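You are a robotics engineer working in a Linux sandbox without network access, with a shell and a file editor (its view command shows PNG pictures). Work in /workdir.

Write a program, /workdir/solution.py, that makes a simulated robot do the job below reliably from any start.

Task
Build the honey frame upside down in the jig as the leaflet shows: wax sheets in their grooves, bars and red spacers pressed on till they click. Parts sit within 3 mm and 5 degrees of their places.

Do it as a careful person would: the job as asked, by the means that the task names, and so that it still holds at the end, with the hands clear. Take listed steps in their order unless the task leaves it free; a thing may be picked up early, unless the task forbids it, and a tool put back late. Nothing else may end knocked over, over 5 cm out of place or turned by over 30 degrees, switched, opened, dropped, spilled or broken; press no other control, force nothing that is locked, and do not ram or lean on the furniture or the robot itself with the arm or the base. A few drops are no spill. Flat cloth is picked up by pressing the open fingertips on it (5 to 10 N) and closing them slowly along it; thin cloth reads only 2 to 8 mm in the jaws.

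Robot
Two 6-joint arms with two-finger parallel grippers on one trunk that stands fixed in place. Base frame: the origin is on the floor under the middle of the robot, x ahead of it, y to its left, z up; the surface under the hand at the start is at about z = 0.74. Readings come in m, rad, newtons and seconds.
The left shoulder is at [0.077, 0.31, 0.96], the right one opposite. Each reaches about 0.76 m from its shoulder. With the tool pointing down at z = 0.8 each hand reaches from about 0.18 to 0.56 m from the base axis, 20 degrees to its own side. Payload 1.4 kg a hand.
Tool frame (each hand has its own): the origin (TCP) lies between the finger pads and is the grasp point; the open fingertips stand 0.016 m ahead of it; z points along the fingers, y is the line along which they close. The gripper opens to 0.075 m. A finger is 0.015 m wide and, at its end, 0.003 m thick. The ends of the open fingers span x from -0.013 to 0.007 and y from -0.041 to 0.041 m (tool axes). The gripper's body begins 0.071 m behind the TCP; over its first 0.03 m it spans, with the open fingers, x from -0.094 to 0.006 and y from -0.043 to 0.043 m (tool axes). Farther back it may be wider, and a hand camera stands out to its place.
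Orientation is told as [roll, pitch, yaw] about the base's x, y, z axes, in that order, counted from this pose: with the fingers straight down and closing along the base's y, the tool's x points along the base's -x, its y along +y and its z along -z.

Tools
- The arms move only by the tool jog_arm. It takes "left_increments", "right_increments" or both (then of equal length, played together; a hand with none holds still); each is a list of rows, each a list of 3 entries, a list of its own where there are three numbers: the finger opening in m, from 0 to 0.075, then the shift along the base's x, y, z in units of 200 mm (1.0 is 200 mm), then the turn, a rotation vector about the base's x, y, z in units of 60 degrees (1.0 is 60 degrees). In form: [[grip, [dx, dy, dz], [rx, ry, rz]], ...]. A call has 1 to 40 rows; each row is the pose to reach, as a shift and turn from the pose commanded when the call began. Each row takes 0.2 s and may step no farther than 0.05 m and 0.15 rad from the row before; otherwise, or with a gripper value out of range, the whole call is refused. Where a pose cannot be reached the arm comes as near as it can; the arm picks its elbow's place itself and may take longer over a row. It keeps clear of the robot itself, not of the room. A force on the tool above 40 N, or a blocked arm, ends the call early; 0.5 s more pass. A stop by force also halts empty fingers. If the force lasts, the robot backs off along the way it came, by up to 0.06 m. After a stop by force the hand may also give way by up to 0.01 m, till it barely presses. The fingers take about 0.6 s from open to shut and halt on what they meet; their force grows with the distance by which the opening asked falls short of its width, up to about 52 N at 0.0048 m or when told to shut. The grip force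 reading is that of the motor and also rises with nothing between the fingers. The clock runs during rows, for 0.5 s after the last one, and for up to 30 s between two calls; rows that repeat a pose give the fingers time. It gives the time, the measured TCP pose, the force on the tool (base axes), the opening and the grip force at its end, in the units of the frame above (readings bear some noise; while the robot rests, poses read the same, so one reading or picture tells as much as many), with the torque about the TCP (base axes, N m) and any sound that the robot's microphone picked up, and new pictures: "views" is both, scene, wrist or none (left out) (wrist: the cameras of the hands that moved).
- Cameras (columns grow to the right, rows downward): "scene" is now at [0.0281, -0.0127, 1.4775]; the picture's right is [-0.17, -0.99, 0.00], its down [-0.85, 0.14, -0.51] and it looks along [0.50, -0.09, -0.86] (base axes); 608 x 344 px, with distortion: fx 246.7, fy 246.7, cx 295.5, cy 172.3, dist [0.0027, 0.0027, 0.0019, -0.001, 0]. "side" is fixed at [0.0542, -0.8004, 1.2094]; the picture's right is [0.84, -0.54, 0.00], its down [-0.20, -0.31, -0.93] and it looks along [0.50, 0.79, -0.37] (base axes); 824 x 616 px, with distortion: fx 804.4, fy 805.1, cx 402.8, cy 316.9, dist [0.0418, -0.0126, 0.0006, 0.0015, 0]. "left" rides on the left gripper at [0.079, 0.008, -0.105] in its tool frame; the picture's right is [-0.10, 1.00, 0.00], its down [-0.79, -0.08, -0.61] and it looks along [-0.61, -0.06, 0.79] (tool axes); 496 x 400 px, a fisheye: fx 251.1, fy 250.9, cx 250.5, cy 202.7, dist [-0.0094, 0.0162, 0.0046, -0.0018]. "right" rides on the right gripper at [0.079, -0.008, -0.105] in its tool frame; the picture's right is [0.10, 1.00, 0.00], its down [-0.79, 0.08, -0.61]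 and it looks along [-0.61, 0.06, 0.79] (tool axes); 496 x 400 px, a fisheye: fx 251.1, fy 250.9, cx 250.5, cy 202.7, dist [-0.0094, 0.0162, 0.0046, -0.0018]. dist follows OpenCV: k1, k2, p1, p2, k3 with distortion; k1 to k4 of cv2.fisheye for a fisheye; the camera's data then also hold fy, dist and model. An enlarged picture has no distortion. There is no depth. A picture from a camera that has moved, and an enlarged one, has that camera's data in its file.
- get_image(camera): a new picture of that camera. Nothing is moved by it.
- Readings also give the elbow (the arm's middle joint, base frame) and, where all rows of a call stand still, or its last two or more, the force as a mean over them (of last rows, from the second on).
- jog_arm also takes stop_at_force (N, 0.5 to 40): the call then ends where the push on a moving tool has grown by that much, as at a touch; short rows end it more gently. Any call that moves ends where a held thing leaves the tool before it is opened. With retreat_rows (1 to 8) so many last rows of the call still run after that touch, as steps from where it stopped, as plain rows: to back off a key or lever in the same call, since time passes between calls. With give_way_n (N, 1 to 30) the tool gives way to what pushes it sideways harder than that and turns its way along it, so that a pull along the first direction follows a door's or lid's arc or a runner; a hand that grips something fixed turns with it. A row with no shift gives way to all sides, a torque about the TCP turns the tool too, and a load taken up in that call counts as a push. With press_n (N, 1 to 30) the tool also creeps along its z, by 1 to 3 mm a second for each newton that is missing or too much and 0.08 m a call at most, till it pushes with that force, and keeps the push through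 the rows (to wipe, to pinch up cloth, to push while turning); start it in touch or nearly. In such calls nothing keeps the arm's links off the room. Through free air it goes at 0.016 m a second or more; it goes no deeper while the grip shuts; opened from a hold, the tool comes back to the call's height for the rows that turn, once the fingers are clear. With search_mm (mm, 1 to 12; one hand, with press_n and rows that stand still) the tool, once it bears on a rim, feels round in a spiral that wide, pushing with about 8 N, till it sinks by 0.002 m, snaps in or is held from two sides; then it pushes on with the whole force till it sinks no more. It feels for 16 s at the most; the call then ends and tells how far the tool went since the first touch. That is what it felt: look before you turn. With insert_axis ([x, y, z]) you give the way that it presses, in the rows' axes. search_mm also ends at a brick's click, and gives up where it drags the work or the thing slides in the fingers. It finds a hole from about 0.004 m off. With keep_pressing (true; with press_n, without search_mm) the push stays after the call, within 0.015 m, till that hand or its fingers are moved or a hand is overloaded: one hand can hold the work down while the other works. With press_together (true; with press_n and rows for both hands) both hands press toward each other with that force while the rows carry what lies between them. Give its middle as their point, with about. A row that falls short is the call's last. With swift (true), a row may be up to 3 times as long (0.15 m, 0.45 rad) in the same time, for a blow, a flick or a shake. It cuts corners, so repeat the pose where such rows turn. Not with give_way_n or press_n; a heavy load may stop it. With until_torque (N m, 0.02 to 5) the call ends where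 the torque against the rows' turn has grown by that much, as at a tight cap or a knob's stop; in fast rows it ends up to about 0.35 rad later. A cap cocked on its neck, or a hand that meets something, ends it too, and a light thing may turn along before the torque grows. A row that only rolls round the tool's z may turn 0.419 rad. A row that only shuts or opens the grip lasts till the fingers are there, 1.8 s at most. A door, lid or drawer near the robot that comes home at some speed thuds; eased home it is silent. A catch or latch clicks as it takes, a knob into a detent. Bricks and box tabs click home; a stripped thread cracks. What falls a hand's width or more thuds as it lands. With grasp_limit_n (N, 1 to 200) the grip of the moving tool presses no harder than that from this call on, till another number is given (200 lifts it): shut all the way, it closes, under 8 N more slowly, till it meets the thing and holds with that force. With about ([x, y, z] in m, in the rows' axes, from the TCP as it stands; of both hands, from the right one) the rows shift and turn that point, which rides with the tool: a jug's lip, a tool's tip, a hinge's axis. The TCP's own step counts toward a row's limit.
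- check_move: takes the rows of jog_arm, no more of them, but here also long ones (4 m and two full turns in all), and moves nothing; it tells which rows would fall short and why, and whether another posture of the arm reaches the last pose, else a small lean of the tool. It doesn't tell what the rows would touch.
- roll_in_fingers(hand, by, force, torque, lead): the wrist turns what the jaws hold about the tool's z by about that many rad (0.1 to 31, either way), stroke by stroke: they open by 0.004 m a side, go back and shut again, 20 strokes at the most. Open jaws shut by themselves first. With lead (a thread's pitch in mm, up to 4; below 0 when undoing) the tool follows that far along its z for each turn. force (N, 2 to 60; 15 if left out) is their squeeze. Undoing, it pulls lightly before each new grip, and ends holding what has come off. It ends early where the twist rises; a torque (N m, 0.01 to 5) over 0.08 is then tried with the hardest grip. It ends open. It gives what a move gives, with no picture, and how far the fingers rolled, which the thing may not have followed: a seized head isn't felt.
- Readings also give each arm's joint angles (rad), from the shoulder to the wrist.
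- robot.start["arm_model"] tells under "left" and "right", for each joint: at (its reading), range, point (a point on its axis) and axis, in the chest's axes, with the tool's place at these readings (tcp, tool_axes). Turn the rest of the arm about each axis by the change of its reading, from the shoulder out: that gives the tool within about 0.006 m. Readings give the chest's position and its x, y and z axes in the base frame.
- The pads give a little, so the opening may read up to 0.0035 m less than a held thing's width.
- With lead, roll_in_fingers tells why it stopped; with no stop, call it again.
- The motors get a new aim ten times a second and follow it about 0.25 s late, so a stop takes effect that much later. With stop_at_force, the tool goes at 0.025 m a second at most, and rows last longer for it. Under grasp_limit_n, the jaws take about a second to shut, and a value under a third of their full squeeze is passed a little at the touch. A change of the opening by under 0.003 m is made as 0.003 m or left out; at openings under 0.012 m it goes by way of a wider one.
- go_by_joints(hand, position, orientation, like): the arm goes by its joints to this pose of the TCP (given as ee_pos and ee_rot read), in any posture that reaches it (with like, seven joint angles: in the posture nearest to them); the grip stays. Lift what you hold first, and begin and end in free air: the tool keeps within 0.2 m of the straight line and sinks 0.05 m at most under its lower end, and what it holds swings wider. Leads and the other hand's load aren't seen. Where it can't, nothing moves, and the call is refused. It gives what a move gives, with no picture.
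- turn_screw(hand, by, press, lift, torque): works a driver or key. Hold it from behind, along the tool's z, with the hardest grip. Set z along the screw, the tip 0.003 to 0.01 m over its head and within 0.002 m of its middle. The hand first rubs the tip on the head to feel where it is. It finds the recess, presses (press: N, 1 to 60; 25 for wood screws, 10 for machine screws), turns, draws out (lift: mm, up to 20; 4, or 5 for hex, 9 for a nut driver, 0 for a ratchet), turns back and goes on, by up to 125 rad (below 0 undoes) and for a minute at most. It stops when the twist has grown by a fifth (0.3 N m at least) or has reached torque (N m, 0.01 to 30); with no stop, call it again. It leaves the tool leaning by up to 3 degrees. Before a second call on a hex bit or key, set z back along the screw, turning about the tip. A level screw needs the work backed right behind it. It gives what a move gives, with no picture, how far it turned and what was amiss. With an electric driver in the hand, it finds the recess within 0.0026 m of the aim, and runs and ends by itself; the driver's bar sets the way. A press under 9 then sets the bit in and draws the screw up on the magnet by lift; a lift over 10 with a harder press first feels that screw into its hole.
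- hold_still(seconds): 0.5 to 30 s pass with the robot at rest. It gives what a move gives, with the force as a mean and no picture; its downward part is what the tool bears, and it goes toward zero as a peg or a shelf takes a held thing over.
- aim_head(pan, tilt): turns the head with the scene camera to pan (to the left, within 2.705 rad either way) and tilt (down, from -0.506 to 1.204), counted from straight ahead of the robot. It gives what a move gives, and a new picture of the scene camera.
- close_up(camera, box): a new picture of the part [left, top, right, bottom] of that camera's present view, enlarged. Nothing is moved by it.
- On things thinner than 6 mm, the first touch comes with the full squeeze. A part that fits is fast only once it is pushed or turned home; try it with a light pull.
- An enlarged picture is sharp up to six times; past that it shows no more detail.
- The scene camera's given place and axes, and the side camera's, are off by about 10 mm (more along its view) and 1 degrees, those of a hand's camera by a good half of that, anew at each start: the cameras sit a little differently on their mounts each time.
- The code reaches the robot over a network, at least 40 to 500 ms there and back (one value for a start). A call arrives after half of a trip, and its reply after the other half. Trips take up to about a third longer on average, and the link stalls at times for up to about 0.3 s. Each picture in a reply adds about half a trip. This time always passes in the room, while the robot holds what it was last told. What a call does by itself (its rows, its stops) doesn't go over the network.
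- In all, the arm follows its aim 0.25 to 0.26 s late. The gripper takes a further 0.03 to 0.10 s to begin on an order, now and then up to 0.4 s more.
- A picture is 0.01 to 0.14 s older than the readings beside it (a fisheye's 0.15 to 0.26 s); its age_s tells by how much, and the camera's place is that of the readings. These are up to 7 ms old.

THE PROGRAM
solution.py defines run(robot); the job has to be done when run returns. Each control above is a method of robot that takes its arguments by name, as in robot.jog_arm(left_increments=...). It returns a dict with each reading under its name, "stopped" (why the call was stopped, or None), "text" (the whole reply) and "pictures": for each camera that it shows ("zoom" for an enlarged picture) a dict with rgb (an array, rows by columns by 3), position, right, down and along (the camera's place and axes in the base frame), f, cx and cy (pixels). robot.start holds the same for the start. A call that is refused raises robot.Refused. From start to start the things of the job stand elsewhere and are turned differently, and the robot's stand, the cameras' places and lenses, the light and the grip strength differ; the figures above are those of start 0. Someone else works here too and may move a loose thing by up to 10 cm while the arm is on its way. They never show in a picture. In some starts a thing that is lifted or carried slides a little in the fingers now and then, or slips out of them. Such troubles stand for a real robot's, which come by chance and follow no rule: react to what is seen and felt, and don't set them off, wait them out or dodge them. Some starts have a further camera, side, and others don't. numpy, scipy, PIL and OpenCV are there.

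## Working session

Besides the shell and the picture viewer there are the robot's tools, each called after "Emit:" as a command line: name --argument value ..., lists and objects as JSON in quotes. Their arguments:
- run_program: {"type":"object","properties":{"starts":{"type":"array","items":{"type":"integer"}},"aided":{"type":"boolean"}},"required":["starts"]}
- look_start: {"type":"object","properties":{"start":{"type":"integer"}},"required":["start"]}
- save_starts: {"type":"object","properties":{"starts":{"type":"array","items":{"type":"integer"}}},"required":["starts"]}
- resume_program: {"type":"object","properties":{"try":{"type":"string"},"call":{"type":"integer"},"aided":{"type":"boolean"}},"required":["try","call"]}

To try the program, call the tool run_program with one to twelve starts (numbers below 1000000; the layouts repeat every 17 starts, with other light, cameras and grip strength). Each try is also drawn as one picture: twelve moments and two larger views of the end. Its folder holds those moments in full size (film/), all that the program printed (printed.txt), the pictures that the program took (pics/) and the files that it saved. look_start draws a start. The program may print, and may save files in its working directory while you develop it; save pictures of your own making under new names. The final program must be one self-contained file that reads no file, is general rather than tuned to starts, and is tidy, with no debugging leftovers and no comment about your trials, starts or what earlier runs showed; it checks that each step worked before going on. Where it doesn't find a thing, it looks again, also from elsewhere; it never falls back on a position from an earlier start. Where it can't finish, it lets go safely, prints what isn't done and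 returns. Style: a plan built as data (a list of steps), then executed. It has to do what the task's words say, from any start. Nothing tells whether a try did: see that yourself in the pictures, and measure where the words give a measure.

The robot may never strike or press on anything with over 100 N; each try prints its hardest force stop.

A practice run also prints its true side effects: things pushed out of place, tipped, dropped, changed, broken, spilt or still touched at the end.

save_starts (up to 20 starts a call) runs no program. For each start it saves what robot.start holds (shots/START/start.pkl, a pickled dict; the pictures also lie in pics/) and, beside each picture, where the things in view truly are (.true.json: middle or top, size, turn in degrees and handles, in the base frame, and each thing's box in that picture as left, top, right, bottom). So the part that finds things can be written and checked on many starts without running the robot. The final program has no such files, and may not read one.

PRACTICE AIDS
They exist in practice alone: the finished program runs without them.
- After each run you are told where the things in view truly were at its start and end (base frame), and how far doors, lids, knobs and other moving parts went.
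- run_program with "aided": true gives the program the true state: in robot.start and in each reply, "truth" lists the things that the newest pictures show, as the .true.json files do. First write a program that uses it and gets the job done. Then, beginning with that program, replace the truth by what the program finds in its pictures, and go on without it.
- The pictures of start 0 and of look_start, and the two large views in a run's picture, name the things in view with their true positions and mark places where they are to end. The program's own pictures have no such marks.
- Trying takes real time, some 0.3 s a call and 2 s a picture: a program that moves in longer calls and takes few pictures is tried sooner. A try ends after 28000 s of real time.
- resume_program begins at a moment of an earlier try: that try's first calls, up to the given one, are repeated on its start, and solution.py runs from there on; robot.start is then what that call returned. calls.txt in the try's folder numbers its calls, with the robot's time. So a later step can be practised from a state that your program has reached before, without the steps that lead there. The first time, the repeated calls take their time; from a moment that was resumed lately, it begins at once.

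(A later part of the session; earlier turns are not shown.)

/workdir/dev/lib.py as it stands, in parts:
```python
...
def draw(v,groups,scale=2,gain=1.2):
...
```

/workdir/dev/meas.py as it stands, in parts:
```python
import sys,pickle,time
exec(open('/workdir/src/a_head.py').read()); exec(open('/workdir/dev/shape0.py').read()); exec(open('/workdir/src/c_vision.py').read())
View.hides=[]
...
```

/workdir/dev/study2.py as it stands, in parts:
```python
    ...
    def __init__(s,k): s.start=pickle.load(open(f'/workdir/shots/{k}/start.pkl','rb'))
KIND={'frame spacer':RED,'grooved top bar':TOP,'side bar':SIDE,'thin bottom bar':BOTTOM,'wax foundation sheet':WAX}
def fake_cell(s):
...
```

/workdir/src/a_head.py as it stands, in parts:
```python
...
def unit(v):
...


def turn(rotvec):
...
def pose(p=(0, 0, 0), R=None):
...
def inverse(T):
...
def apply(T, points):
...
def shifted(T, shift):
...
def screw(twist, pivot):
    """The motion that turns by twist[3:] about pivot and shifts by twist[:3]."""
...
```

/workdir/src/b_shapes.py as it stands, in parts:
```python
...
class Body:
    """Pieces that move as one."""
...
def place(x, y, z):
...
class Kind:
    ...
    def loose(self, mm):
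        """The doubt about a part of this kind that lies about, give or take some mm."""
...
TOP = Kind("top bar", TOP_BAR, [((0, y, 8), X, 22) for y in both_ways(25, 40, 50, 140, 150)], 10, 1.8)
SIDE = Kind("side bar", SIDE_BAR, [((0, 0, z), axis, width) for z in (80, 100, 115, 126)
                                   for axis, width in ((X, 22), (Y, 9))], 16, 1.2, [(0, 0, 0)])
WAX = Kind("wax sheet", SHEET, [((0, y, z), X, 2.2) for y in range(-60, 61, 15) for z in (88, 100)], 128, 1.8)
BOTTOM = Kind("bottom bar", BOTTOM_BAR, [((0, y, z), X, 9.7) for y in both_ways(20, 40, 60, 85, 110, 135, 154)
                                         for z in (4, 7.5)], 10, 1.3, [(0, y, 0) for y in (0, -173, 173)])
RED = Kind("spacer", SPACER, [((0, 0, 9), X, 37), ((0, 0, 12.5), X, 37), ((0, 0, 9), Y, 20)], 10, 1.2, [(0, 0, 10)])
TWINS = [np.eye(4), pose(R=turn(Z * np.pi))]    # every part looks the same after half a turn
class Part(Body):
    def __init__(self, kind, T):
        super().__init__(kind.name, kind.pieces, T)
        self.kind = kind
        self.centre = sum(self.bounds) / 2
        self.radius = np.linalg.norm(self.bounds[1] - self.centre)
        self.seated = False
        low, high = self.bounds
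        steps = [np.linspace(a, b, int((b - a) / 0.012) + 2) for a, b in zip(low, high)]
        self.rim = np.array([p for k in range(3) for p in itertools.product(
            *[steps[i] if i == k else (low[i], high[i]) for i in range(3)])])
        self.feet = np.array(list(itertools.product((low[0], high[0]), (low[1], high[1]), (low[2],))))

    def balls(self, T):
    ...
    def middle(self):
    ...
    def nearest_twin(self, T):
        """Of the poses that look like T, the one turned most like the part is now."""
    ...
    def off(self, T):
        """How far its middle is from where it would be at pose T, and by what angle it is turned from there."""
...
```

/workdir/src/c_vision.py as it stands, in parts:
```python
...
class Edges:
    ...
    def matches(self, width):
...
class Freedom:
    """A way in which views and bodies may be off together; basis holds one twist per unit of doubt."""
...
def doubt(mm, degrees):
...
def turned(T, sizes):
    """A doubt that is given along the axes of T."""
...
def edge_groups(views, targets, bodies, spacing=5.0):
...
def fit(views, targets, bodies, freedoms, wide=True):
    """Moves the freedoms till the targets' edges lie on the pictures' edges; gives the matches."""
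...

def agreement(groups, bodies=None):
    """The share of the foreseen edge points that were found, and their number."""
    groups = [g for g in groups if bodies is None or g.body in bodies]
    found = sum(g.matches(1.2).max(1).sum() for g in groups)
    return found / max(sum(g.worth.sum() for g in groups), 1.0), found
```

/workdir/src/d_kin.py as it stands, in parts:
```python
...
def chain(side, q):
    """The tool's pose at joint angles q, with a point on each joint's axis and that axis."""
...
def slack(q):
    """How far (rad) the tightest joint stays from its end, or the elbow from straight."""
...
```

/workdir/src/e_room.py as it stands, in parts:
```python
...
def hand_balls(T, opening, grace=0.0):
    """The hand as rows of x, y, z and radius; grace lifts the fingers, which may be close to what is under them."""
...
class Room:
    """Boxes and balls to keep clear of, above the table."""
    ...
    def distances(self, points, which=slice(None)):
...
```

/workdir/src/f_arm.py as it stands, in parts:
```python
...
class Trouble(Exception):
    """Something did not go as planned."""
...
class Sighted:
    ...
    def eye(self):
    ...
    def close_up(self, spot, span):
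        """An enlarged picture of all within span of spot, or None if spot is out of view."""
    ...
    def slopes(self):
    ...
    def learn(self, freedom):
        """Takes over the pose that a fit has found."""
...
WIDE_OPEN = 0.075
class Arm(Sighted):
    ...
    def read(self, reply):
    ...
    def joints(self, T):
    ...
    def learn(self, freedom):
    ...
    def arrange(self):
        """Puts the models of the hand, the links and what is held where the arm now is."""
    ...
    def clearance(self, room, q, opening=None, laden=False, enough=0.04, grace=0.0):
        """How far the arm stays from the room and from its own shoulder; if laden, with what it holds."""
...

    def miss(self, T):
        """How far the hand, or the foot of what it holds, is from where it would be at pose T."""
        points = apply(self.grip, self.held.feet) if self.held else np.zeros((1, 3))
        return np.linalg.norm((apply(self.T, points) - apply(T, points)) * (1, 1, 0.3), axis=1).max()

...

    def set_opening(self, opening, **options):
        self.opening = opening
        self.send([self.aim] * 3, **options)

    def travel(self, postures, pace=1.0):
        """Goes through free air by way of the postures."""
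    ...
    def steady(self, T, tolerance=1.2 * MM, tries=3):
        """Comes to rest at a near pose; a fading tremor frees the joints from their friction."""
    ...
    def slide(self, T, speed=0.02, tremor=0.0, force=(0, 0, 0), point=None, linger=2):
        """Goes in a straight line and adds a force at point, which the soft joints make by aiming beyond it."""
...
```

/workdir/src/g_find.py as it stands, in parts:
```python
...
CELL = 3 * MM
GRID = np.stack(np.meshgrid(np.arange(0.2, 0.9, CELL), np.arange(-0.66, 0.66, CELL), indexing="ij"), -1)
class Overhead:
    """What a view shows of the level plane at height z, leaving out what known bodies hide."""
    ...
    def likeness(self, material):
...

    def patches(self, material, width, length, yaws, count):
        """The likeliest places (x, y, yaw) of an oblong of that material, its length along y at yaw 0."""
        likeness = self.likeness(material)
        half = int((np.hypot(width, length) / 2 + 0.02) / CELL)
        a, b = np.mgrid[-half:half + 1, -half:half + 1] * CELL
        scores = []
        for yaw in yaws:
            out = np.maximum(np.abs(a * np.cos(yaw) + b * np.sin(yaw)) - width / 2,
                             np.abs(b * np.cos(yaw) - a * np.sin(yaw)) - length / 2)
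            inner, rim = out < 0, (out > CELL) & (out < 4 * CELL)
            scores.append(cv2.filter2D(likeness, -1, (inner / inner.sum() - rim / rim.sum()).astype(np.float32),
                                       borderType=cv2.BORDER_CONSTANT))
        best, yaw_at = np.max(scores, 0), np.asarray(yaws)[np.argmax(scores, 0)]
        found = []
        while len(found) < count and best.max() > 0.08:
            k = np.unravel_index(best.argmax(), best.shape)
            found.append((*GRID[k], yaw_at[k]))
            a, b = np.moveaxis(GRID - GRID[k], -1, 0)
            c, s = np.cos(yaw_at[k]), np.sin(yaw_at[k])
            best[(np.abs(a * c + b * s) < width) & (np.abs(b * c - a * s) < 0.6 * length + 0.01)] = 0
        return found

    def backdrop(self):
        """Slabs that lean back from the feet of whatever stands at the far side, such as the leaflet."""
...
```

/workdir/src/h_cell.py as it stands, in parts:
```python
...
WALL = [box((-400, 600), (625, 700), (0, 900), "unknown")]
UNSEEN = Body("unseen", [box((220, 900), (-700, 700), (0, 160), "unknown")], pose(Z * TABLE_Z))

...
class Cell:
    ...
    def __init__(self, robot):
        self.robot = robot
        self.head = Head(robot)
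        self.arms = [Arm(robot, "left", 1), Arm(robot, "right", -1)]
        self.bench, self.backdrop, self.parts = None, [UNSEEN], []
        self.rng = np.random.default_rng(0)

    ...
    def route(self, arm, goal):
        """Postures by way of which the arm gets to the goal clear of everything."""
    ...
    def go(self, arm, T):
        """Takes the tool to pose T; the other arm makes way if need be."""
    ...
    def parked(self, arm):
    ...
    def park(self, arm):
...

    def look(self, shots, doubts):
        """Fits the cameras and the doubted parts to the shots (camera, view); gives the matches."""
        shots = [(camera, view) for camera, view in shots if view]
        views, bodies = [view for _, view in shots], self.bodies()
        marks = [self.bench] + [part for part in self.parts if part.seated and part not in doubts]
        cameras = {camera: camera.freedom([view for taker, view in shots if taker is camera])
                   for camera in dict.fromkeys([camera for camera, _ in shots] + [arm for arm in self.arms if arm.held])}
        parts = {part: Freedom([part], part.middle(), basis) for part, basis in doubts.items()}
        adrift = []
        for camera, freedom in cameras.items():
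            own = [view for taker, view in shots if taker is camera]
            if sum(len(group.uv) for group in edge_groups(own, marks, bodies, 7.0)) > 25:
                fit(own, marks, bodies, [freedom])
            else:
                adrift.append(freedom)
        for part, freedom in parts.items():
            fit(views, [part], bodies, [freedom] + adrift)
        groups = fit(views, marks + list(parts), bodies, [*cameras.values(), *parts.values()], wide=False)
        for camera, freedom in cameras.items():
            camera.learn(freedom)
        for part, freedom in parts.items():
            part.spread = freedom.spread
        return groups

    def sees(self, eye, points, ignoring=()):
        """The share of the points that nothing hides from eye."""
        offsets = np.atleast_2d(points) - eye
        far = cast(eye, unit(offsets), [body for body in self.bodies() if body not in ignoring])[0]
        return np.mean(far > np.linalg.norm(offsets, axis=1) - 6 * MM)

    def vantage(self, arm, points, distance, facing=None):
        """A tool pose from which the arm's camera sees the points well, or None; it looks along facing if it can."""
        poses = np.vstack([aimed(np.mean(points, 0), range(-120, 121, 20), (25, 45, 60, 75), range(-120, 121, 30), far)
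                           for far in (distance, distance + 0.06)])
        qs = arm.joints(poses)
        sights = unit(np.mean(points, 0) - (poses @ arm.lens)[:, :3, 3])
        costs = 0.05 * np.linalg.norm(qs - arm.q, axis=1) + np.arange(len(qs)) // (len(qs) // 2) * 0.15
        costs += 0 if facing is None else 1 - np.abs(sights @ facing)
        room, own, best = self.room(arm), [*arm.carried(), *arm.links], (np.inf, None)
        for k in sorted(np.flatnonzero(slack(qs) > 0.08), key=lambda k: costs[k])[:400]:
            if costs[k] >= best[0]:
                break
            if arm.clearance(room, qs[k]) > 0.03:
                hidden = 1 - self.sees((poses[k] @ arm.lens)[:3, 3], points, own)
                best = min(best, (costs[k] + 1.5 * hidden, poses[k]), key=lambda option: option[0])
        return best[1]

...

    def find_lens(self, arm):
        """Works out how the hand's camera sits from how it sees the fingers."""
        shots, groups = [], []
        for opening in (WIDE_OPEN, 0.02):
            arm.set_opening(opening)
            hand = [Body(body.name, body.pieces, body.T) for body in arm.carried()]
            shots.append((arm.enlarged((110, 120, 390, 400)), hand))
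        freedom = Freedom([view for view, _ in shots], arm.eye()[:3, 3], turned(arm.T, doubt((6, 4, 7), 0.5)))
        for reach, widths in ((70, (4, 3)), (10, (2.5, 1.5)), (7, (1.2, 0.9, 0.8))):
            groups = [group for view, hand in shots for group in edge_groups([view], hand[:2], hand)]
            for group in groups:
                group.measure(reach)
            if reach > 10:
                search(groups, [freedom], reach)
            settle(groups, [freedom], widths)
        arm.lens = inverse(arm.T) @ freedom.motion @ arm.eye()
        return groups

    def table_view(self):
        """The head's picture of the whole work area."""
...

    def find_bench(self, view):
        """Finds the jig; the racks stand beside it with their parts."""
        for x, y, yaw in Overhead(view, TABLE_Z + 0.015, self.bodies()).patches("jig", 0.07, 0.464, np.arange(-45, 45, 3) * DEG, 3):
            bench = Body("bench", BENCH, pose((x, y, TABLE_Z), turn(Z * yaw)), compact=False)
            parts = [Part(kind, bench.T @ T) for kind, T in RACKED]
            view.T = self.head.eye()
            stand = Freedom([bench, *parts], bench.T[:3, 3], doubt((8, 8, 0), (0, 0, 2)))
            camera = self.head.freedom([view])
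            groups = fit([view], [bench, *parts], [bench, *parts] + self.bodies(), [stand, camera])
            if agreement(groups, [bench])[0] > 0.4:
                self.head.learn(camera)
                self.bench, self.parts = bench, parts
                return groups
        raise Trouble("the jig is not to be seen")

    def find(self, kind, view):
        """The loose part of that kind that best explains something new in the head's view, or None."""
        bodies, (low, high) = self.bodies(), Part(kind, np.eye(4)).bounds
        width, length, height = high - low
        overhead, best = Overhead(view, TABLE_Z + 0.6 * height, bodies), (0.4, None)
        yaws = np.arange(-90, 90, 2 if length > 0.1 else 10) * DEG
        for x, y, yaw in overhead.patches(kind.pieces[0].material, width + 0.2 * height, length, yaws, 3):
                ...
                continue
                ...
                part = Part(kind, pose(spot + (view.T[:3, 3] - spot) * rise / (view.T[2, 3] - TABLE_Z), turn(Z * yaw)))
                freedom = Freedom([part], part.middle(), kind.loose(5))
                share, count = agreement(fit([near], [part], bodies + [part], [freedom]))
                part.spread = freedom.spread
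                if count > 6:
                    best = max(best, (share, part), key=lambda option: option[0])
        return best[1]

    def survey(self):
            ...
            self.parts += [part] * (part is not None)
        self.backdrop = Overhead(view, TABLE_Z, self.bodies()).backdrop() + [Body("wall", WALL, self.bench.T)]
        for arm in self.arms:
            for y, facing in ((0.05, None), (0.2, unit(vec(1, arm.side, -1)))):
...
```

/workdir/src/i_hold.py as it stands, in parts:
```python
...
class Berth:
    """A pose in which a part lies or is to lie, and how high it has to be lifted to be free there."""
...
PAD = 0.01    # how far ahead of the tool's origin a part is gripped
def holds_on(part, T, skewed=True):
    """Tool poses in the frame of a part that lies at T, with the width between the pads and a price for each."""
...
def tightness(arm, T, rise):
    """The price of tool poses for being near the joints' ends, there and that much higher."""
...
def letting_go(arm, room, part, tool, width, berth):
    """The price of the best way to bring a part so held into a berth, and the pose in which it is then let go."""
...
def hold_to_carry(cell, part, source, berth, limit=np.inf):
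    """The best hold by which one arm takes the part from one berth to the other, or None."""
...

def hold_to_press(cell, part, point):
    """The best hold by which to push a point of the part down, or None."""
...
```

```bash
cd /workdir; python - <<'E'
p='src/c_vision.py'; s=open(p).read()
a=s.index("def agreement(")
s=s[:a]+'''def agreement(groups, body):
    """The share of a body's foreseen edge points that were found; a way in which it may lie shifted counts most."""
    groups = [g for g in groups if g.body is body]
    if not groups:
        return 0.0
    found, worth = np.concatenate([g.matches(1.2).max(1) for g in groups]), np.concatenate([g.worth for g in groups])
    shifts = [Freedom([body], body.T[:3, 3], turned(body.T, doubt(1, 0)))]
    facing = unit(np.vstack([g.slopes(shifts) for g in groups])) ** 2
    overall = found.sum() / (worth.sum() + 4)
    return min(overall, ((found @ facing + 3 * overall) / (worth @ facing + 3)).min())
'''
open(p,'w').write(s)

p='src/h_cell.py'; s=open(p).read()
a=s.index("    def look("); b=s.index("    def sees(")
s=s[:a]+'''    def look(self, shots, doubts):
        """Fits the cameras and the doubted parts to the shots (camera, view); gives the parts that were found."""
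        shots = [(camera, view) for camera, view in shots if view]
        for camera, view in shots:
            view.T = camera.eye()
        views, bodies, before = [view for _, view in shots], self.bodies(), [part.T for part in doubts]
        marks = [self.bench] + [part for part in self.parts if part.seated and part not in doubts]
        cameras = {camera: camera.freedom([view for taker, view in shots if taker is camera])
                   for camera in dict.fromkeys([camera for camera, _ in shots] + [arm for arm in self.arms if arm.held])}
        parts = {part: Freedom([part], part.middle(), basis) for part, basis in doubts.items()}
        adrift = []
        for camera, freedom in cameras.items():
            own = [view for taker, view in shots if taker is camera]
            if sum(len(group.uv) for group in edge_groups(own, marks, bodies, 7.0)) > 25:
                fit(own, marks, bodies, [freedom])
            else:
                adrift.append(freedom)
        for part, freedom in parts.items():
            fit(views, [part], bodies, [freedom] + adrift)
        groups = fit(views, marks + list(parts), bodies, [*cameras.values(), *parts.values()], wide=False)
        found = [part for part in doubts if agreement(groups, part) > FOUND]
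        if len(found) < len(doubts):
            for part, T in zip(doubts, before):
                part.T = T
            for arm in self.arms:
                arm.arrange()
            return self.look(shots, {part: doubts[part] for part in found}) if found else []
        for camera, freedom in cameras.items():
            camera.learn(freedom)
        return found

    def watch(self, part, cameras, basis):
        """Looks at a part and fits its pose, with more doubt if need be; tells whether it is there."""
        shots = [(camera, camera.close_up(part.middle(), max(0.07, 1.3 * part.radius))) for camera in cameras]
        return any(self.look(shots, {part: basis * wider}) for wider in (1, 3))

'''+s[b:]
s=s.replace("agreement(groups, [bench])[0] > 0.4","agreement(groups, bench) > FOUND")
s=s.replace('''                freedom = Freedom([part], part.middle(), kind.loose(5))
                share, count = agreement(fit([near], [part], bodies + [part], [freedom]))
                part.spread = freedom.spread
                if count > 6:
                    best = max(best, (share, part), key=lambda option: option[0])
''','''                groups = fit([near], [part], bodies + [part], [Freedom([part], part.middle(), kind.loose(5))])
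                best = max(best, (agreement(groups, part), part), key=lambda option: option[0])
''')
s=s.replace("bodies), (0.4, None)","bodies), (0.3, None)")
s=s.replace('UNSEEN = Body(','FOUND = 0.2    # the least agreement with a picture at which a thing counts as seen\nUNSEEN = Body(')
s=s.replace('''        self.backdrop = Overhead(view, TABLE_Z, self.bodies()).backdrop() + [Body("wall", WALL, self.bench.T)]
''','''        self.table = Overhead(view, TABLE_Z, self.bodies())
        self.backdrop = self.table.backdrop() + [Body("wall", WALL, self.bench.T)]
''')
s=s.replace("self.bench, self.backdrop, self.parts = None, [UNSEEN], []","self.bench, self.table, self.backdrop, self.parts = None, None, [UNSEEN], []")
s=s.replace("        costs += 0 if facing is None else 1 - np.abs(sights @ facing)\n","        costs += self.rng.random(len(qs)) * 0.1 + (0 if facing is None else 1 - np.abs(sights @ facing))\n")
open(p,'w').write(s)

p='src/i_hold.py'; s=open(p).read()
s+='''

def stops_for(cell, part):
    """Berths on the free table in front of the jig."""
    room, stops = Room([cell.bench] + [other for other in cell.parts if other is not part]), []
    yaws = range(0, 180, 30) if part.kind is RED else (0,)
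    for x, y, yaw in itertools.product((-90, -130), range(-300, 301, 60), yaws):
        T = cell.bench.T @ place(x, y, 0) @ pose(R=turn(Z * yaw * DEG))
        if room.clearance(part.balls(T), floor=-np.inf) > 0.035 and cell.table.bare(apply(T, part.rim)):
            stops.append(Berth(T, 0.004))
    return stops


def least_cost(cell, part, source, berth):
    """A cost that no hold from source to berth can beat."""
    tools, _, prices = holds_on(part, source.T)
    return min((prices + tightness(arm, source.T @ tools, source.entry)
                + np.min([tightness(arm, berth.T @ twin @ tools, berth.entry) for twin in TWINS], axis=0)).min()
               for arm in cell.arms)


def next_leg(cell, part, source, seat):
    """Where to take the part next on its way to its seat, and by which hold; it is set down between if that helps."""
    hold = hold_to_carry(cell, part, source, seat)
    best, limit = (seat, hold), hold.cost - 1.2 if hold else 6.0
    if limit > 0 and part.kind in (TOP, BOTTOM, RED):
        stops = [(least_cost(cell, part, source, stop) + least_cost(cell, part, stop, seat), stop)
                 for stop in stops_for(cell, part)]
        for least, stop in sorted(stops, key=lambda option: option[0]):
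            if least >= limit:
                break
            onward = hold_to_carry(cell, part, stop, seat, min(limit, hold.cost - 1.2 if hold else np.inf))
            first = onward and hold_to_carry(cell, part, source, stop, limit - onward.cost)
            if first:
                best, limit = (stop, first), first.cost + onward.cost - 0.15
    if best[1] is None:
        raise Trouble(f"no hand can bring the {part.name} to its place")
    return best
'''
s=s.replace("min(limit, hold.cost - 1.2 if hold else np.inf))","limit)")
open(p,'w').write(s)

p='src/g_find.py'; s=open(p).read()
s=s.replace('''    def patches(''','''    def bare(self, points):
        """Whether nothing but table is seen under the points."""
        cells = tuple(np.clip(np.rint((points[:, :2] - GRID[0, 0]) / CELL).astype(int), 0, np.array(GRID.shape[:2]) - 1).T)
        return np.mean(self.seen[cells] & (self.likeness("table")[cells] < 0.1)) < 0.2

    def patches(''')
open(p,'w').write(s)

p='src/b_shapes.py'; s=open(p).read()
s=s.replace("        self.seated = False\n","        self.seated = self.clicked = False\n")
open(p,'w').write(s)
E
cat > src/j_work.py <<'E'


# ---------------------------------------------------------------- handling parts

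class Hands(Cell):
    """Takes parts up, sets them down and presses them home."""

    def expect(self, part, cameras, basis):
        if not self.watch(part, cameras, basis):
            raise Trouble(f"the {part.name} is not seen where it should be")

    def expect_held(self, arm, cameras, wide=1.0):
        if not arm.holding():
            raise Trouble(f"the {arm.held.name} has left the fingers")
        self.expect(arm.held, cameras, turned(arm.T, doubt((2, 0.8, 2), (1, 2, 1)) * wide))

    def observers(self, arm, points, facing):
        """Brings the other hand's camera to bear on the points; gives all the cameras that are of use."""
        other = self.other(arm)
        T = self.vantage(other, points, 0.13, facing)
        way = None if T is None else self.route(other, other.joints(T))
        if way is None:
            return [arm, self.head]
        other.travel(way)
        return [other, arm, self.head]

    def way_out(self, arm, part, T):
        """The best straight shift that takes the open hand from pose T clear of the part."""
        itself, room, best = Room([part]), self.room(arm, without=[part], alone=True), (-np.inf, None)
        for way in (Z, unit(Z - T[:3, 2]), -T[:3, 2], unit(Z - 0.4 * T[:3, 2]), unit(Z + 0.3 * T[:3, 2])):
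            far = 0.025
            while far < 0.12 and itself.clearance(hand_balls(shifted(T, way * far), 0.0)) < 0.012:
                far += 0.005
            qs = arm.joints(np.array([shifted(T, way * d) for d in np.linspace(0.005, far, 6)]))
            free = np.array([arm.clearance(room, q, arm.opening, enough=0.015, grace=8 * MM) for q in qs])
            merit = free.min() + free.mean() - 0.1 * far + 0.3 * min(slack(qs).min() - 0.05, 0)
            best = max(best, (merit, way * far), key=lambda option: option[0])
        return best[1]

    def grasp(self, part, hold):
        arm = hold.arm
        arm.opening = hold.width + 0.022
        back = self.way_out(arm, part, part.T @ hold.tool)
        self.go(arm, shifted(part.T @ hold.tool, back))
        for mm in (3, 1, 1):
            self.expect(part, [arm, self.head], doubt(1, 0.5) if part.seated else part.kind.loose(mm))
            hover = shifted(part.T @ hold.tool, back)
            miss = arm.miss(hover)
            if miss > 0.025:
                raise Trouble(f"the {part.name} has been moved")
            if miss > 3 * MM:
                arm.steady(hover, 3 * MM, 2)
            if miss < 8 * MM:
                break
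        arm.slide(part.T @ hold.tool, 0.03)
        arm.steady(part.T @ hold.tool, 1.5 * MM)
        if arm.miss(part.T @ hold.tool) > 4 * MM:
            raise Trouble(f"the hand does not get to the {part.name}")
        arm.set_opening(0.0, grasp_limit_n=40)
        if not max(hold.width - 0.004, 0.6 * MM) < arm.width < hold.width + 0.005:
            raise Trouble(f"the {part.name} is not between the fingers")
        arm.held, arm.grip = part, inverse(arm.T) @ part.T

    def let_go(self, arm):
        """Opens the hand and draws it away from what is nearest."""
        part = arm.held or min(self.parts, key=lambda near: Room([near]).distances(arm.T[None, :3, 3]).min())
        arm.held = None
        arm.set_opening(min(max(arm.width + 0.014, arm.opening), WIDE_OPEN))
        arm.slide(shifted(arm.T, self.way_out(arm, part, arm.T)), 0.03)

    def bring(self, arm, T, speed=0.008, point=(0, 0, 0), **options):
        """Slides the held part to pose T."""
        arm.slide(T @ inverse(arm.grip), speed, point=apply(T, point), **options)

    def lift(self, arm, entry):
        """Lifts the held part free, upon which it lies flat against the pads."""
        self.bring(arm, shifted(arm.held.T, Z * (entry + 0.014)), 0.02)
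        normal = arm.grip[:3, np.abs(arm.grip[1, :3]).argmax()]
        arm.grip = screw(np.r_[0, 0, 0, np.cross(normal * np.sign(normal[1]), Y)], Z * PAD) @ arm.grip
        arm.arrange()
        self.expect_held(arm, [arm, self.head], 1.5)

    def line_up(self, arm, target, cameras, tolerance):
        """Brings the held part to the target pose by sight."""
        for wide in (1.0, 0.3, 0.3, 0.3):
            self.expect_held(arm, cameras, wide)
            miss = arm.miss(target @ inverse(arm.grip))
            if miss < tolerance:
                break
            arm.steady(target @ inverse(arm.grip), tolerance)
            if miss < 3 * tolerance and wide < 1:
                break

    def sink(self, arm, end, entry):
        """Feels the held part down towards the pose end, pushing a little where it sticks; gives the height left."""
        height, newtons = arm.held.T[2, 3] - end[2, 3], 0.0
        while height > 1.0 * MM and newtons < 3:
            step = min(0.025 if 0.022 < height < entry - 0.022 else 0.007, height)
            self.bring(arm, shifted(end, Z * (height - step)), 0.008 + step / 2, tremor=0.7, force=-newtons * Z, linger=4)
            height, before = arm.held.T[2, 3] - end[2, 3], height
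            if before - height < 0.3 * step:
                newtons += 1.2 if height > 2.5 * MM else 3
        return height

    def put(self, arm, berth):
        """Brings the held part into a berth and keeps hold of it; gives the cameras that look on."""
        part = arm.held
        end = letting_go(arm, self.room(arm, alone=True), part, inverse(arm.grip), arm.width, berth)[1]
        if end is None:
            raise Trouble(f"the {part.name} cannot be put down as it is held")
        entry = berth.entry - (end - berth.T)[2, 3]
        hover = leaning = shifted(end, Z * (entry + 0.005))
        notched, tight = part.kind is SIDE and berth.final, berth.final or part.kind in (SIDE, WAX)
        if notched:
            wall = self.bench.T[:3, 1] * (1 if apply(inverse(self.bench.T), end[:3, 3])[1] < -0.05 else -1)
            leaning = screw(np.r_[0, 0, 0, np.cross(Z, wall) * 4 * DEG], hover[:3, 3] + wall * 4.5 * MM) @ hover
            hover = shifted(leaning, -wall * 3 * MM)
        self.go(arm, shifted(hover, Z * 0.012) @ inverse(arm.grip))
        points = apply(shifted(end, Z * entry), part.feet)
        cameras = self.observers(arm, points, (end @ inverse(arm.grip))[:3, 1]) if tight else [arm, self.head]
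        for _ in range(4):
            self.line_up(arm, hover, cameras, (part.kind.play if tight else 4) * MM)
            if notched:
                self.bring(arm, shifted(hover, -Z * 0.007), tremor=0.5)
                self.bring(arm, shifted(leaning, -Z * 0.009), tremor=0.7, force=0.7 * wall - Z, linger=6)
            if self.sink(arm, end, entry) < 4 * MM:
                return cameras
            self.bring(arm, hover, 0.02)
        raise Trouble(f"the {part.name} does not go in")

    def press(self, arm, clicks):
        """Pushes the held part down, harder and harder, till that many joints have clicked in all."""
        T, point = arm.held.T, apply(inverse(arm.grip), Z * PAD) * (1, 1, 0)
        with contextlib.suppress(Blocked):
            for newtons in (7, 13, 17, 21, 25, 29):
                if self.clicks() >= clicks:
                    break
                self.bring(arm, T, point=point, force=-Z * newtons, tremor=0.4, linger=3)
        self.bring(arm, T, point=point, linger=4)

    def clicks(self):
        return sum(arm.clicks for arm in self.arms)
E
cat > src/k_plan.py <<'E'


# ---------------------------------------------------------------- the job

@dataclass(frozen=True)
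class Step:
    title: str
    kind: Kind
    seat: tuple    # of the middle of the part's underside, in mm from that of the jig


PLAN = [
    Step("lay the top bar in the jig, groove up", TOP, (0, 0, 20)),
    Step("press on the right side bar", SIDE, (0, -173.75, 20)),
    Step("press on the middle side bar", SIDE, (0, 0, 20)),
    Step("press on the left side bar", SIDE, (0, 173.75, 20)),
    Step("slide the left wax sheet into its grooves", WAX, (0, 86.9, 32)),
    Step("slide the right wax sheet into its grooves", WAX, (0, -86.9, 32)),
    Step("press on the bottom bar", BOTTOM, (0, 0, 150)),
    Step("press on the left spacer", RED, (0, 189.3, 20)),
    Step("press on the right spacer", RED, (0, -189.3, 20)),
]
SETBACKS = 8    # how often things may go wrong before the robot gives up


class Builder(Hands):
    """Carries out the steps of a plan, checks each, and takes stock when something goes wrong."""

    def __init__(self, robot):
        super().__init__(robot)
        self.done = {}

    def seat(self, step):
        return Berth(self.bench.T @ place(*step.seat), step.kind.entry * MM, final=True)

    def choose(self, kind, seat):
        """The part to use: one in the hand or at the seat already, else the handiest."""
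        free = [part for part in self.parts if part.kind is kind and not part.seated]
        if not free:
            raise Trouble(f"no {kind.name} is to be seen")
        in_hand = [arm.held for arm in self.arms]
        return min(free, key=lambda part: (part not in in_hand, part.off(seat.T)[0] > 0.01,
                                           np.linalg.norm(part.middle() - seat.T[:3, 3] + X * 0.2)))

    def deliver(self, part, seat):
        """Takes the part to its seat, by way of the table if need be; gives the arm and the cameras that look on."""
        for arm in self.arms:
            if arm.held is part:
                return arm, self.put(arm, seat)
        for _ in range(3):
            source = Berth(part.T, 0.025 if part.kind in (SIDE, WAX) else 0.01)
            berth, hold = next_leg(self, part, source, seat)
            self.grasp(part, hold)
            self.lift(hold.arm, source.entry)
            cameras = self.put(hold.arm, berth)
            if berth is seat:
                return hold.arm, cameras
            self.let_go(hold.arm)
            part.T = part.nearest_twin(berth.T)
            self.expect(part, cameras, part.kind.loose(3))
        raise Trouble(f"the {part.name} cannot be brought to its place")

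    def press_again(self, part, clicks):
        """Takes hold of a part at its seat anew and presses it till that many joints have clicked."""
        for point in part.kind.presses * 2:
            hold = self.clicks() < clicks and hold_to_press(self, part, vec(*point) * MM)
            if hold:
                self.grasp(part, hold)
                self.press(hold.arm, clicks)
                self.let_go(hold.arm)
        if self.clicks() < clicks:
            raise Trouble(f"the {part.name} does not click")

    def carry_out(self, step):
        seat, cameras = self.seat(step), [self.head]
        part = self.choose(step.kind, seat)
        clicks = sum(bool(made.kind.presses) for made in [*self.done, step])
        if any(arm.held for arm in self.arms) or part.off(seat.T)[0] > 3 * MM:
            arm, cameras = self.deliver(part, seat)
            if step.kind.presses:
                self.press(arm, clicks)
            self.let_go(arm)
        part.T = part.nearest_twin(seat.T)
        if step.kind.presses:
            self.press_again(part, clicks)
        self.expect(part, cameras, doubt(1.5, 1))
        distance, angle = part.off(seat.T)
        if distance > 3 * MM or angle > 4 * DEG:
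            raise Trouble(f"the {part.name} is {distance / MM:.1f} mm and {angle / DEG:.1f} degrees from its place")
        if step.kind not in (WAX, RED):
            part.T = part.nearest_twin(seat.T)
        part.seated, self.done[step] = True, part

    def take_stock(self):
        """Gets the empty hands out of the way and makes sure where all the parts are."""
        for arm in self.arms:
            if arm.held and not arm.holding():
                self.parts.remove(arm.held)
                arm.held = None
            if not arm.held and not self.parked(arm):
                if arm.clearance(self.room(arm, alone=True), arm.q) < 0.01:
                    self.let_go(arm)
                self.park(arm)
        if any(arm.held for arm in self.arms):
            return
        for part in [part for part in self.parts if not part.seated]:
            if not self.watch(part, [self.head], part.kind.loose(2)):
                self.parts.remove(part)
        view = self.table_view()
        for kind in (TOP, BOTTOM, RED, RED):
            if sum(part.kind is kind for part in self.parts) < sum(step.kind is kind for step in PLAN):
                part = self.find(kind, view)
                self.parts += [part] * (part is not None)

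    def execute(self, plan):
        self.survey()
        for setback in range(SETBACKS):
            try:
                if setback:
                    self.take_stock()
                for step in plan:
                    if step not in self.done:
                        self.carry_out(step)
                        print("done:", step.title)
                break
            except Trouble as trouble:
                print("setback:", trouble)
        for arm in self.arms:
            self.park(arm)
        for step in plan:
            if step not in self.done:
                print("NOT DONE:", step.title)


def run(robot):
    Builder(robot).execute(PLAN)
E
python - <<'E'
p='/workdir/src/f_arm.py'; s=open(p).read()
s=s.replace('''    def miss(self, T):''','''    def holding(self):
        return self.opening == 0 and self.width > 0.6 * MM

    def miss(self, T):''')
open(p,'w').write(s)
E
cat > dev/hooks.py <<'E'
# development-only instrumentation, exec'd after lib.py inside a try
import os,builtins,traceback
LOG=open('log.txt','w',buffering=1); COUNT=[0]; CLOCK=[0]; LAST=[None]; TRUTH=[None]; SAVE=[True]; GROUPS=[[]]
def note(*a): builtins.print(f'{CLOCK[0]:6.1f}',*a,file=LOG)
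def print(*a):
    note('PRINT',*a)
    if a[0]!='done:': builtins.print(f'{CLOCK[0]:.0f}',*[str(x)[:110] for x in a])
SC=np.array([1e3]*3+[180/np.pi]*3)
def A(v,p=1): return np.array2string(np.asarray(v),precision=p,suppress_small=True,max_line_width=200).replace('  ',' ').replace('  ',' ').replace('[ ','[')
def snap(groups,views=None):
    views=views or list(dict.fromkeys(g.view for g in groups))
    if views:
        COUNT[0]+=1; ims=[draw(v,groups,1,1.15) for v in views]
        W=np.zeros((max(i.shape[0] for i in ims),sum(i.shape[1] for i in ims),3),np.uint8); x=0
        for i in ims: W[:i.shape[0],x:x+i.shape[1]]=i; x+=i.shape[1]
        cv2.imwrite(f'v{COUNT[0]:03d}.jpg',W[...,::-1],[1,85])
    return f'v{COUNT[0]:03d}'
def wrap(cls,name,after=None,before=None):
    glob_=isinstance(cls,dict); f=cls[name] if glob_ else getattr(cls,name)
    def g(*a,**k):
        b=before(*a,**k) if before else None
        r=f(*a,**k)
        if after: after(r,b,*a,**k)
        return r
    if glob_: cls[name]=g
    else: setattr(cls,name,g)
def inb(cell,T): return A(gap(np.eye(4),inverse(cell.bench.T)@T)*SC)
def share(groups):
    n=sum(g.matches(1.2).max(1).sum() for g in groups); w=sum(g.worth.sum() for g in groups); return f'{n/max(w,1):.2f}/{w:.0f}'
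def fit_a(g,b,views,targets,*a,**k): GROUPS[0]=g; GROUPS[1:]=[{t:agreement(g,t) for t in targets if isinstance(t,Part)},{v:share([x for x in g if x.view is v and not isinstance(x.body,Part)]) for v in views},{t:share([x for x in g if x.body is t]) for t in targets}]
wrap(globals(),'fit',fit_a)
def look_b(c,shots,doubts,**k): return ([cam.eye() for cam,v in shots],{p:p.T.copy() for p in doubts},time.process_time())
def look_a(found,b,c,shots,doubts,**k):
    t=time.process_time()-b[2]; groups=GROUPS[0]
    n=snap(groups,[v for cam,v in shots if v])
    s=' '.join(f"{cam.name[0]}:{GROUPS[2].get(v)} d{np.linalg.norm(gap(e,cam.eye())[:3])*1e3:.1f}" for (cam,v),e in zip(shots,b[0]) if v)
    note(n,s,*[f"| {p.name} {'' if p in found else 'NOT '}{GROUPS[1].get(p,0):.2f} {GROUPS[3].get(p)} {inb(c,p.T)} mv{np.linalg.norm(gap(T,p.T)[:3])*1e3:.1f}" for p,T in b[1].items()],f't{t:.1f}')
    if SAVE[0]:
        pickle.dump(dict(views=[(cam.name,{k_:(cv2.imencode('.png',v_)[1] if k_=='rgb' else v_) for k_,v_ in v.__dict__.items() if k_!='smooth'}) for cam,v in shots if v],
          parts=[(p.kind.name,p.T,p.seated,p in doubts) for p in c.parts],bench=c.bench.T,found=len(found)==len(doubts),truth=TRUTH[0],
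          held=[c.parts.index(a.held) if a.held else None for a in c.arms],
          hands=[[b.T for b in (*a.fingers.values(),a.palm,*a.links)] for a in c.arms]),open(f'{n}.pkl','wb'))
wrap(Cell,'look',look_a,look_b)
wrap(Cell,'find_lens',lambda g,b,c,arm: note(snap(g),'lens',arm.name,share(g),A(gap(b,arm.lens)*SC)),lambda c,arm:arm.lens.copy())
wrap(Cell,'find_bench',lambda g,b,c,v: note(snap(g),'bench',f'{agreement(g,c.bench):.2f}',A(gap(np.eye(4),c.bench.T)*SC)))
wrap(Cell,'find',lambda p,b,c,kind,*a,**k: note('find',kind.name,p and inb(c,p.T),p and truth(c,p)))
def route_a(w,b,c,arm,goal,**k):
    t=time.process_time()-b
    if w is None or len(w)>2 or t>1.5: note('route',arm.name,None if w is None else len(w),f't{t:.1f}')
wrap(Cell,'route',route_a,lambda *a,**k:time.process_time())
def read_a(r,b,arm,reply):
    CLOCK[0]=reply['clock']; LAST[0]=reply
    for line in reply['text'].split('\n'):
        if not line.startswith(('left_','right_','clock','chest','head pan','left joints','right joints','truth','picture','stops so far')) and line.strip(): note('   >>',line[:260])
wrap(Arm,'read',read_a)
def g6(a,b): return A(gap(a,b)*SC)
def st(arm): return f"w{arm.width*1e3:.1f} F{A(arm.force)}"
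wrap(Arm,'steady',lambda r,b,a,T,*k,**kw: note('  steady',a.name[0],g6(T,a.T),f'miss{a.miss(T)*1e3:.1f}',st(a),f'{CLOCK[0]-b:.0f}s'),lambda *a,**k:CLOCK[0])
wrap(Arm,'slide',lambda r,b,a,T,*k,**kw: a.held or note('  slide',a.name[0],g6(T,a.T),f'miss{a.miss(T)*1e3:.1f}',st(a)))
wrap(Arm,'travel',lambda r,b,a,qs,*k,**kw: note('  travel',a.name[0],len(qs),A(qs[-1],2),A((a.q-qs[-1])*1e3,0),st(a)))
wrap(Arm,'set_opening',lambda r,b,a,o,**kw: note('  jaws',a.name[0],f'{o*1e3:.0f}',st(a),LAST[0][a.name+'_grip_force']))
KINDS={'frame spacer':RED,'grooved top bar':TOP,'side bar':SIDE,'thin bottom bar':BOTTOM,'wax foundation sheet':WAX}
def truth(cell,part):
    """true pose of the thing nearest to part, in the bench frame (aided runs)"""
    th=[t for t in (TRUTH[0] or []) if KINDS.get(t['name']) is part.kind]
    if not th: return ''
    y0=round((cell.bench.T[1,3]+0.03)/0.05)*0.05-0.03; c=apply(inverse(cell.bench.T),part.middle())
    t=min(th,key=lambda t:np.linalg.norm(np.array(t['centre'])-(0.465,y0,.74)-c))
    return f"TRUE {A((np.array(t['centre'])-(0.465,y0,.74))*1e3)} yaw {t['yaw']} tilt {t['tilt']} est {A(c*1e3)}"
class Tap:
    def __init__(s,r): s._r=r; s.start=r.start; s.Refused=r.Refused; s.n=0
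    def __getattr__(s,n):
        f=getattr(s._r,n)
        def g(**k):
            r=f(**k); s.n+=1
            if r.get('truth'): TRUTH[0]=r['truth']['things'] if isinstance(r['truth'],dict) else r['truth']
            return r
        return g
def desc(h,p):
    if not h: return 'NONE'
    T=p.T@h.tool; return f"{h.arm.name[0]}{h.cost:.2f}@{(apply(h.tool,Z*.01)*1e3).round().astype(int).tolist()} w{h.width*1e3:.0f} t{np.degrees(np.arccos(-T[2,2])):.0f} k{np.degrees(np.arcsin(abs(T[2,1]))):.0f}".replace(', ',',')
def lag(a):
    g=gap(chain(a.side,a.q)[0],chain(a.side,a.aim)[0]); return f'{np.linalg.norm(g[:3]):.3f} {np.linalg.norm(g[3:]):.2f}'
wrap(Hands,'bring',lambda r,b,c,arm,T,*a,**k: note('    part',inb(c,arm.held.T),A(k['force']) if 'force' in k else '',st(arm),*(['lag',lag(arm)] if np.linalg.norm(k.get('force',0))>5 else [])))
for _n in ('grasp','lift','put','press','let_go'):
    wrap(Hands,_n,(lambda n:lambda r,b,c,*a,**k: note('==',n,'done',f'clicks {c.clicks()}' if n=='press' else '',truth(c,b) if b else ''))(_n),lambda c,x,*a,**k: x if isinstance(x,Part) else x.held)
wrap(globals(),'next_leg',lambda r,b,c,p,src,seat: note('#####',p.name,'SEAT' if r[0] is seat else 'via',inb(c,r[0].T),desc(r[1],p),f't{time.process_time()-b:.1f}'),lambda *a:time.process_time())
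wrap(globals(),'hold_to_press',lambda h,b,c,p,pt: note('### press',p.name,A(pt*1e3),desc(h,p)))
_run=run
def run(robot):
    try: _run(Tap(robot))
    except BaseException: note(traceback.format_exc()); raise
    finally: note('END cpu',round(time.process_time()))
E
cat > solution.py <<'E'
exec(open('/workdir/dev/lib.py').read()); exec(open('/workdir/dev/hooks.py').read())
E
cat dev/study2.py; sed -n 1,38p dev/study.py
```

```text
exec(open('/workdir/dev/lib.py').read())
class Fake:
    def __init__(s,k): s.start=pickle.load(open(f'/workdir/shots/{k}/start.pkl','rb'))
KIND={'frame spacer':RED,'grooved top bar':TOP,'side bar':SIDE,'thin bottom bar':BOTTOM,'wax foundation sheet':WAX}
def fake_cell(s):
    c=Cell(Fake(s)); W=true_world(s); c.bench=Body('bench',BENCH,W[0].T,False); c.parts=[Part(KIND[b.name],b.T) for b in W[1:]]; c.backdrop=[Body('wall',WALL,c.bench.T)]
    return c
def desc(h,p):
    if not h: return 'NONE'
    T=p.T@h.tool; return f"{h.arm.name[0]}{h.cost:.2f}@{(apply(h.tool,Z*.01)*1e3).round().astype(int).tolist()} t{np.degrees(np.arccos(-T[2,2])):.0f} k{np.degrees(np.arcsin(abs(T[2,1]))):.0f}".replace(', ',',')
if __name__=='__main__':
  for s in range(17):
    c=fake_cell(s); out=[]; t=time.time()
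    for kind,seat in [(TOP,(0,0,20)),(SIDE,(0,-173.75,20)),(SIDE,(0,0,20)),(SIDE,(0,173.75,20)),(WAX,(0,86.9,32)),(WAX,(0,-86.9,32)),(BOTTOM,(0,0,150)),(RED,(0,189,20)),(RED,(0,-189,20))]:
        ps=[p for p in c.parts if p.kind is kind and not p.seated]; p=min(ps,key=lambda p:p.T[0,3]+p.T[1,3])
        B=Berth(c.bench.T@place(*seat),kind.entry*MM,True)
        h=best_hold(c,p,Berth(p.T,.025 if kind in(SIDE,WAX) else .01),B); out.append(desc(h,p)); p.T=B.T; p.seated=True
    print(s,round(c.bench.T[1,3],2),' | '.join(out),f'{time.time()-t:.0f}s')
exec(open('/workdir/dev/lib.py').read())
def grasp(point,close,tilt):
    R=turn(-np.array(close)*tilt*DEG)@np.c_[np.cross(close,-Z),close,-Z]
    return pose(point-R[:,2]*.01,R)
def clr(room,side,q,T,w): return min(room.clearance(hand_balls(T,w)),room.clearance(link_balls(side,q)))
def lever(side,q,p):
    return np.linalg.norm(jacobian(side,q,p)[2,3:])
FLIP=pose(R=turn(Z*np.pi))
def study(name,src,dst,gs,up_src,up_dst,rs,rd,w,w2,depths=(0,),key=None):
    G=np.array([g for l,g in gs]); out=[]
    for side in BOTH:
        res=[]
        q0,r0=joints_for(side,src@G); r0=np.minimum(r0,joints_for(side,shifted(src@G,Z*up_src))[1])
        for f,D in enumerate((dst,dst@FLIP)):
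            q1,r1=joints_for(side,D@G); r=np.minimum(np.minimum(r0,r1),joints_for(side,shifted(D@G,Z*up_dst))[1])
            for k in np.flatnonzero(r>0.07):
                c0=clr(rs,side,q0[k],src@G[k],w)
                if c0<.006: continue
                for d in depths:
                    c=clr(rd,side,q1[k],shifted(D@G[k],Z*d),w2)
                    if c>.005: 
                        lv=lever(side,q1[k],dst[:3,3]); res.append((key(d,lv,r[k]),gs[k][0],f,'room %.2f clr %.0f d %.0f lev %.0f'%(r[k],min(c,c0)*1e3,d*1e3,lv*1e3))); break
        res.sort(key=lambda a:a[0]); print(name,'LR'[side<0],len(res),*[r[1:] for r in res[:2]])
if __name__=='__main__':
  for y0 in (-.13,-.08,-.03,.02,.07):
    J=pose((.465,y0,.74)); at=lambda x,y,z:J@pose(vec(x,y,z)*MM)
    bench=Body('b',BENCH,J,False); top=Body('t',TOP_BAR,at(0,0,20)); rack=[Body('s',SIDE_BAR,at(75,y,6)) for y in(285,335,385)]; wax=[Body('w',SHEET,at(x,-355,6)) for x in(-15,45)]
    seats=[Body('s',SIDE_BAR,at(0,y,20)) for y in(-173.75,0,173.75)]
    if 'side' in sys.argv:
        gs=[((n,t,h),grasp(vec(0,0,h*MM),c,t)) for n,c in(('+x',X),('-x',-X),('+y',Y),('-y',-Y)) for t in range(-100,101,5) for h in(80,100,115,128)]
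        for i in range(2):
            study(f'{y0} side seat{i}',rack[i].T,seats[i].T,gs,.035,.025,Room([bench]+rack[i+1:]),Room([bench,top]+wax+seats[:i]),.04,.035,key=lambda d,lv,r:lv-min(r,.2)*.3)
    else:
        gs=[((n,t,y,h),grasp(vec(0,y*MM,h*MM),c,t)) for n,c in(('+x',X),('-x',-X)) for t in range(-90,91,5) for y in range(-60,61,15) for h in (85,100)]
        for y in(86.9,-86.9):
          for k in (0,1):
            if (y>0)==k: continue
            d=Body('w',SHEET,at(0,y,32)); study(f'{y0} sheet{k} {y}',wax[k].T,d.T,gs,.03,.135,Room([bench]+wax[k+1:]),Room([bench,top]+seats),.02,.015,depths=np.arange(0,.1,.01),key=lambda d,lv,r:d-min(r,.2)*.2)
```

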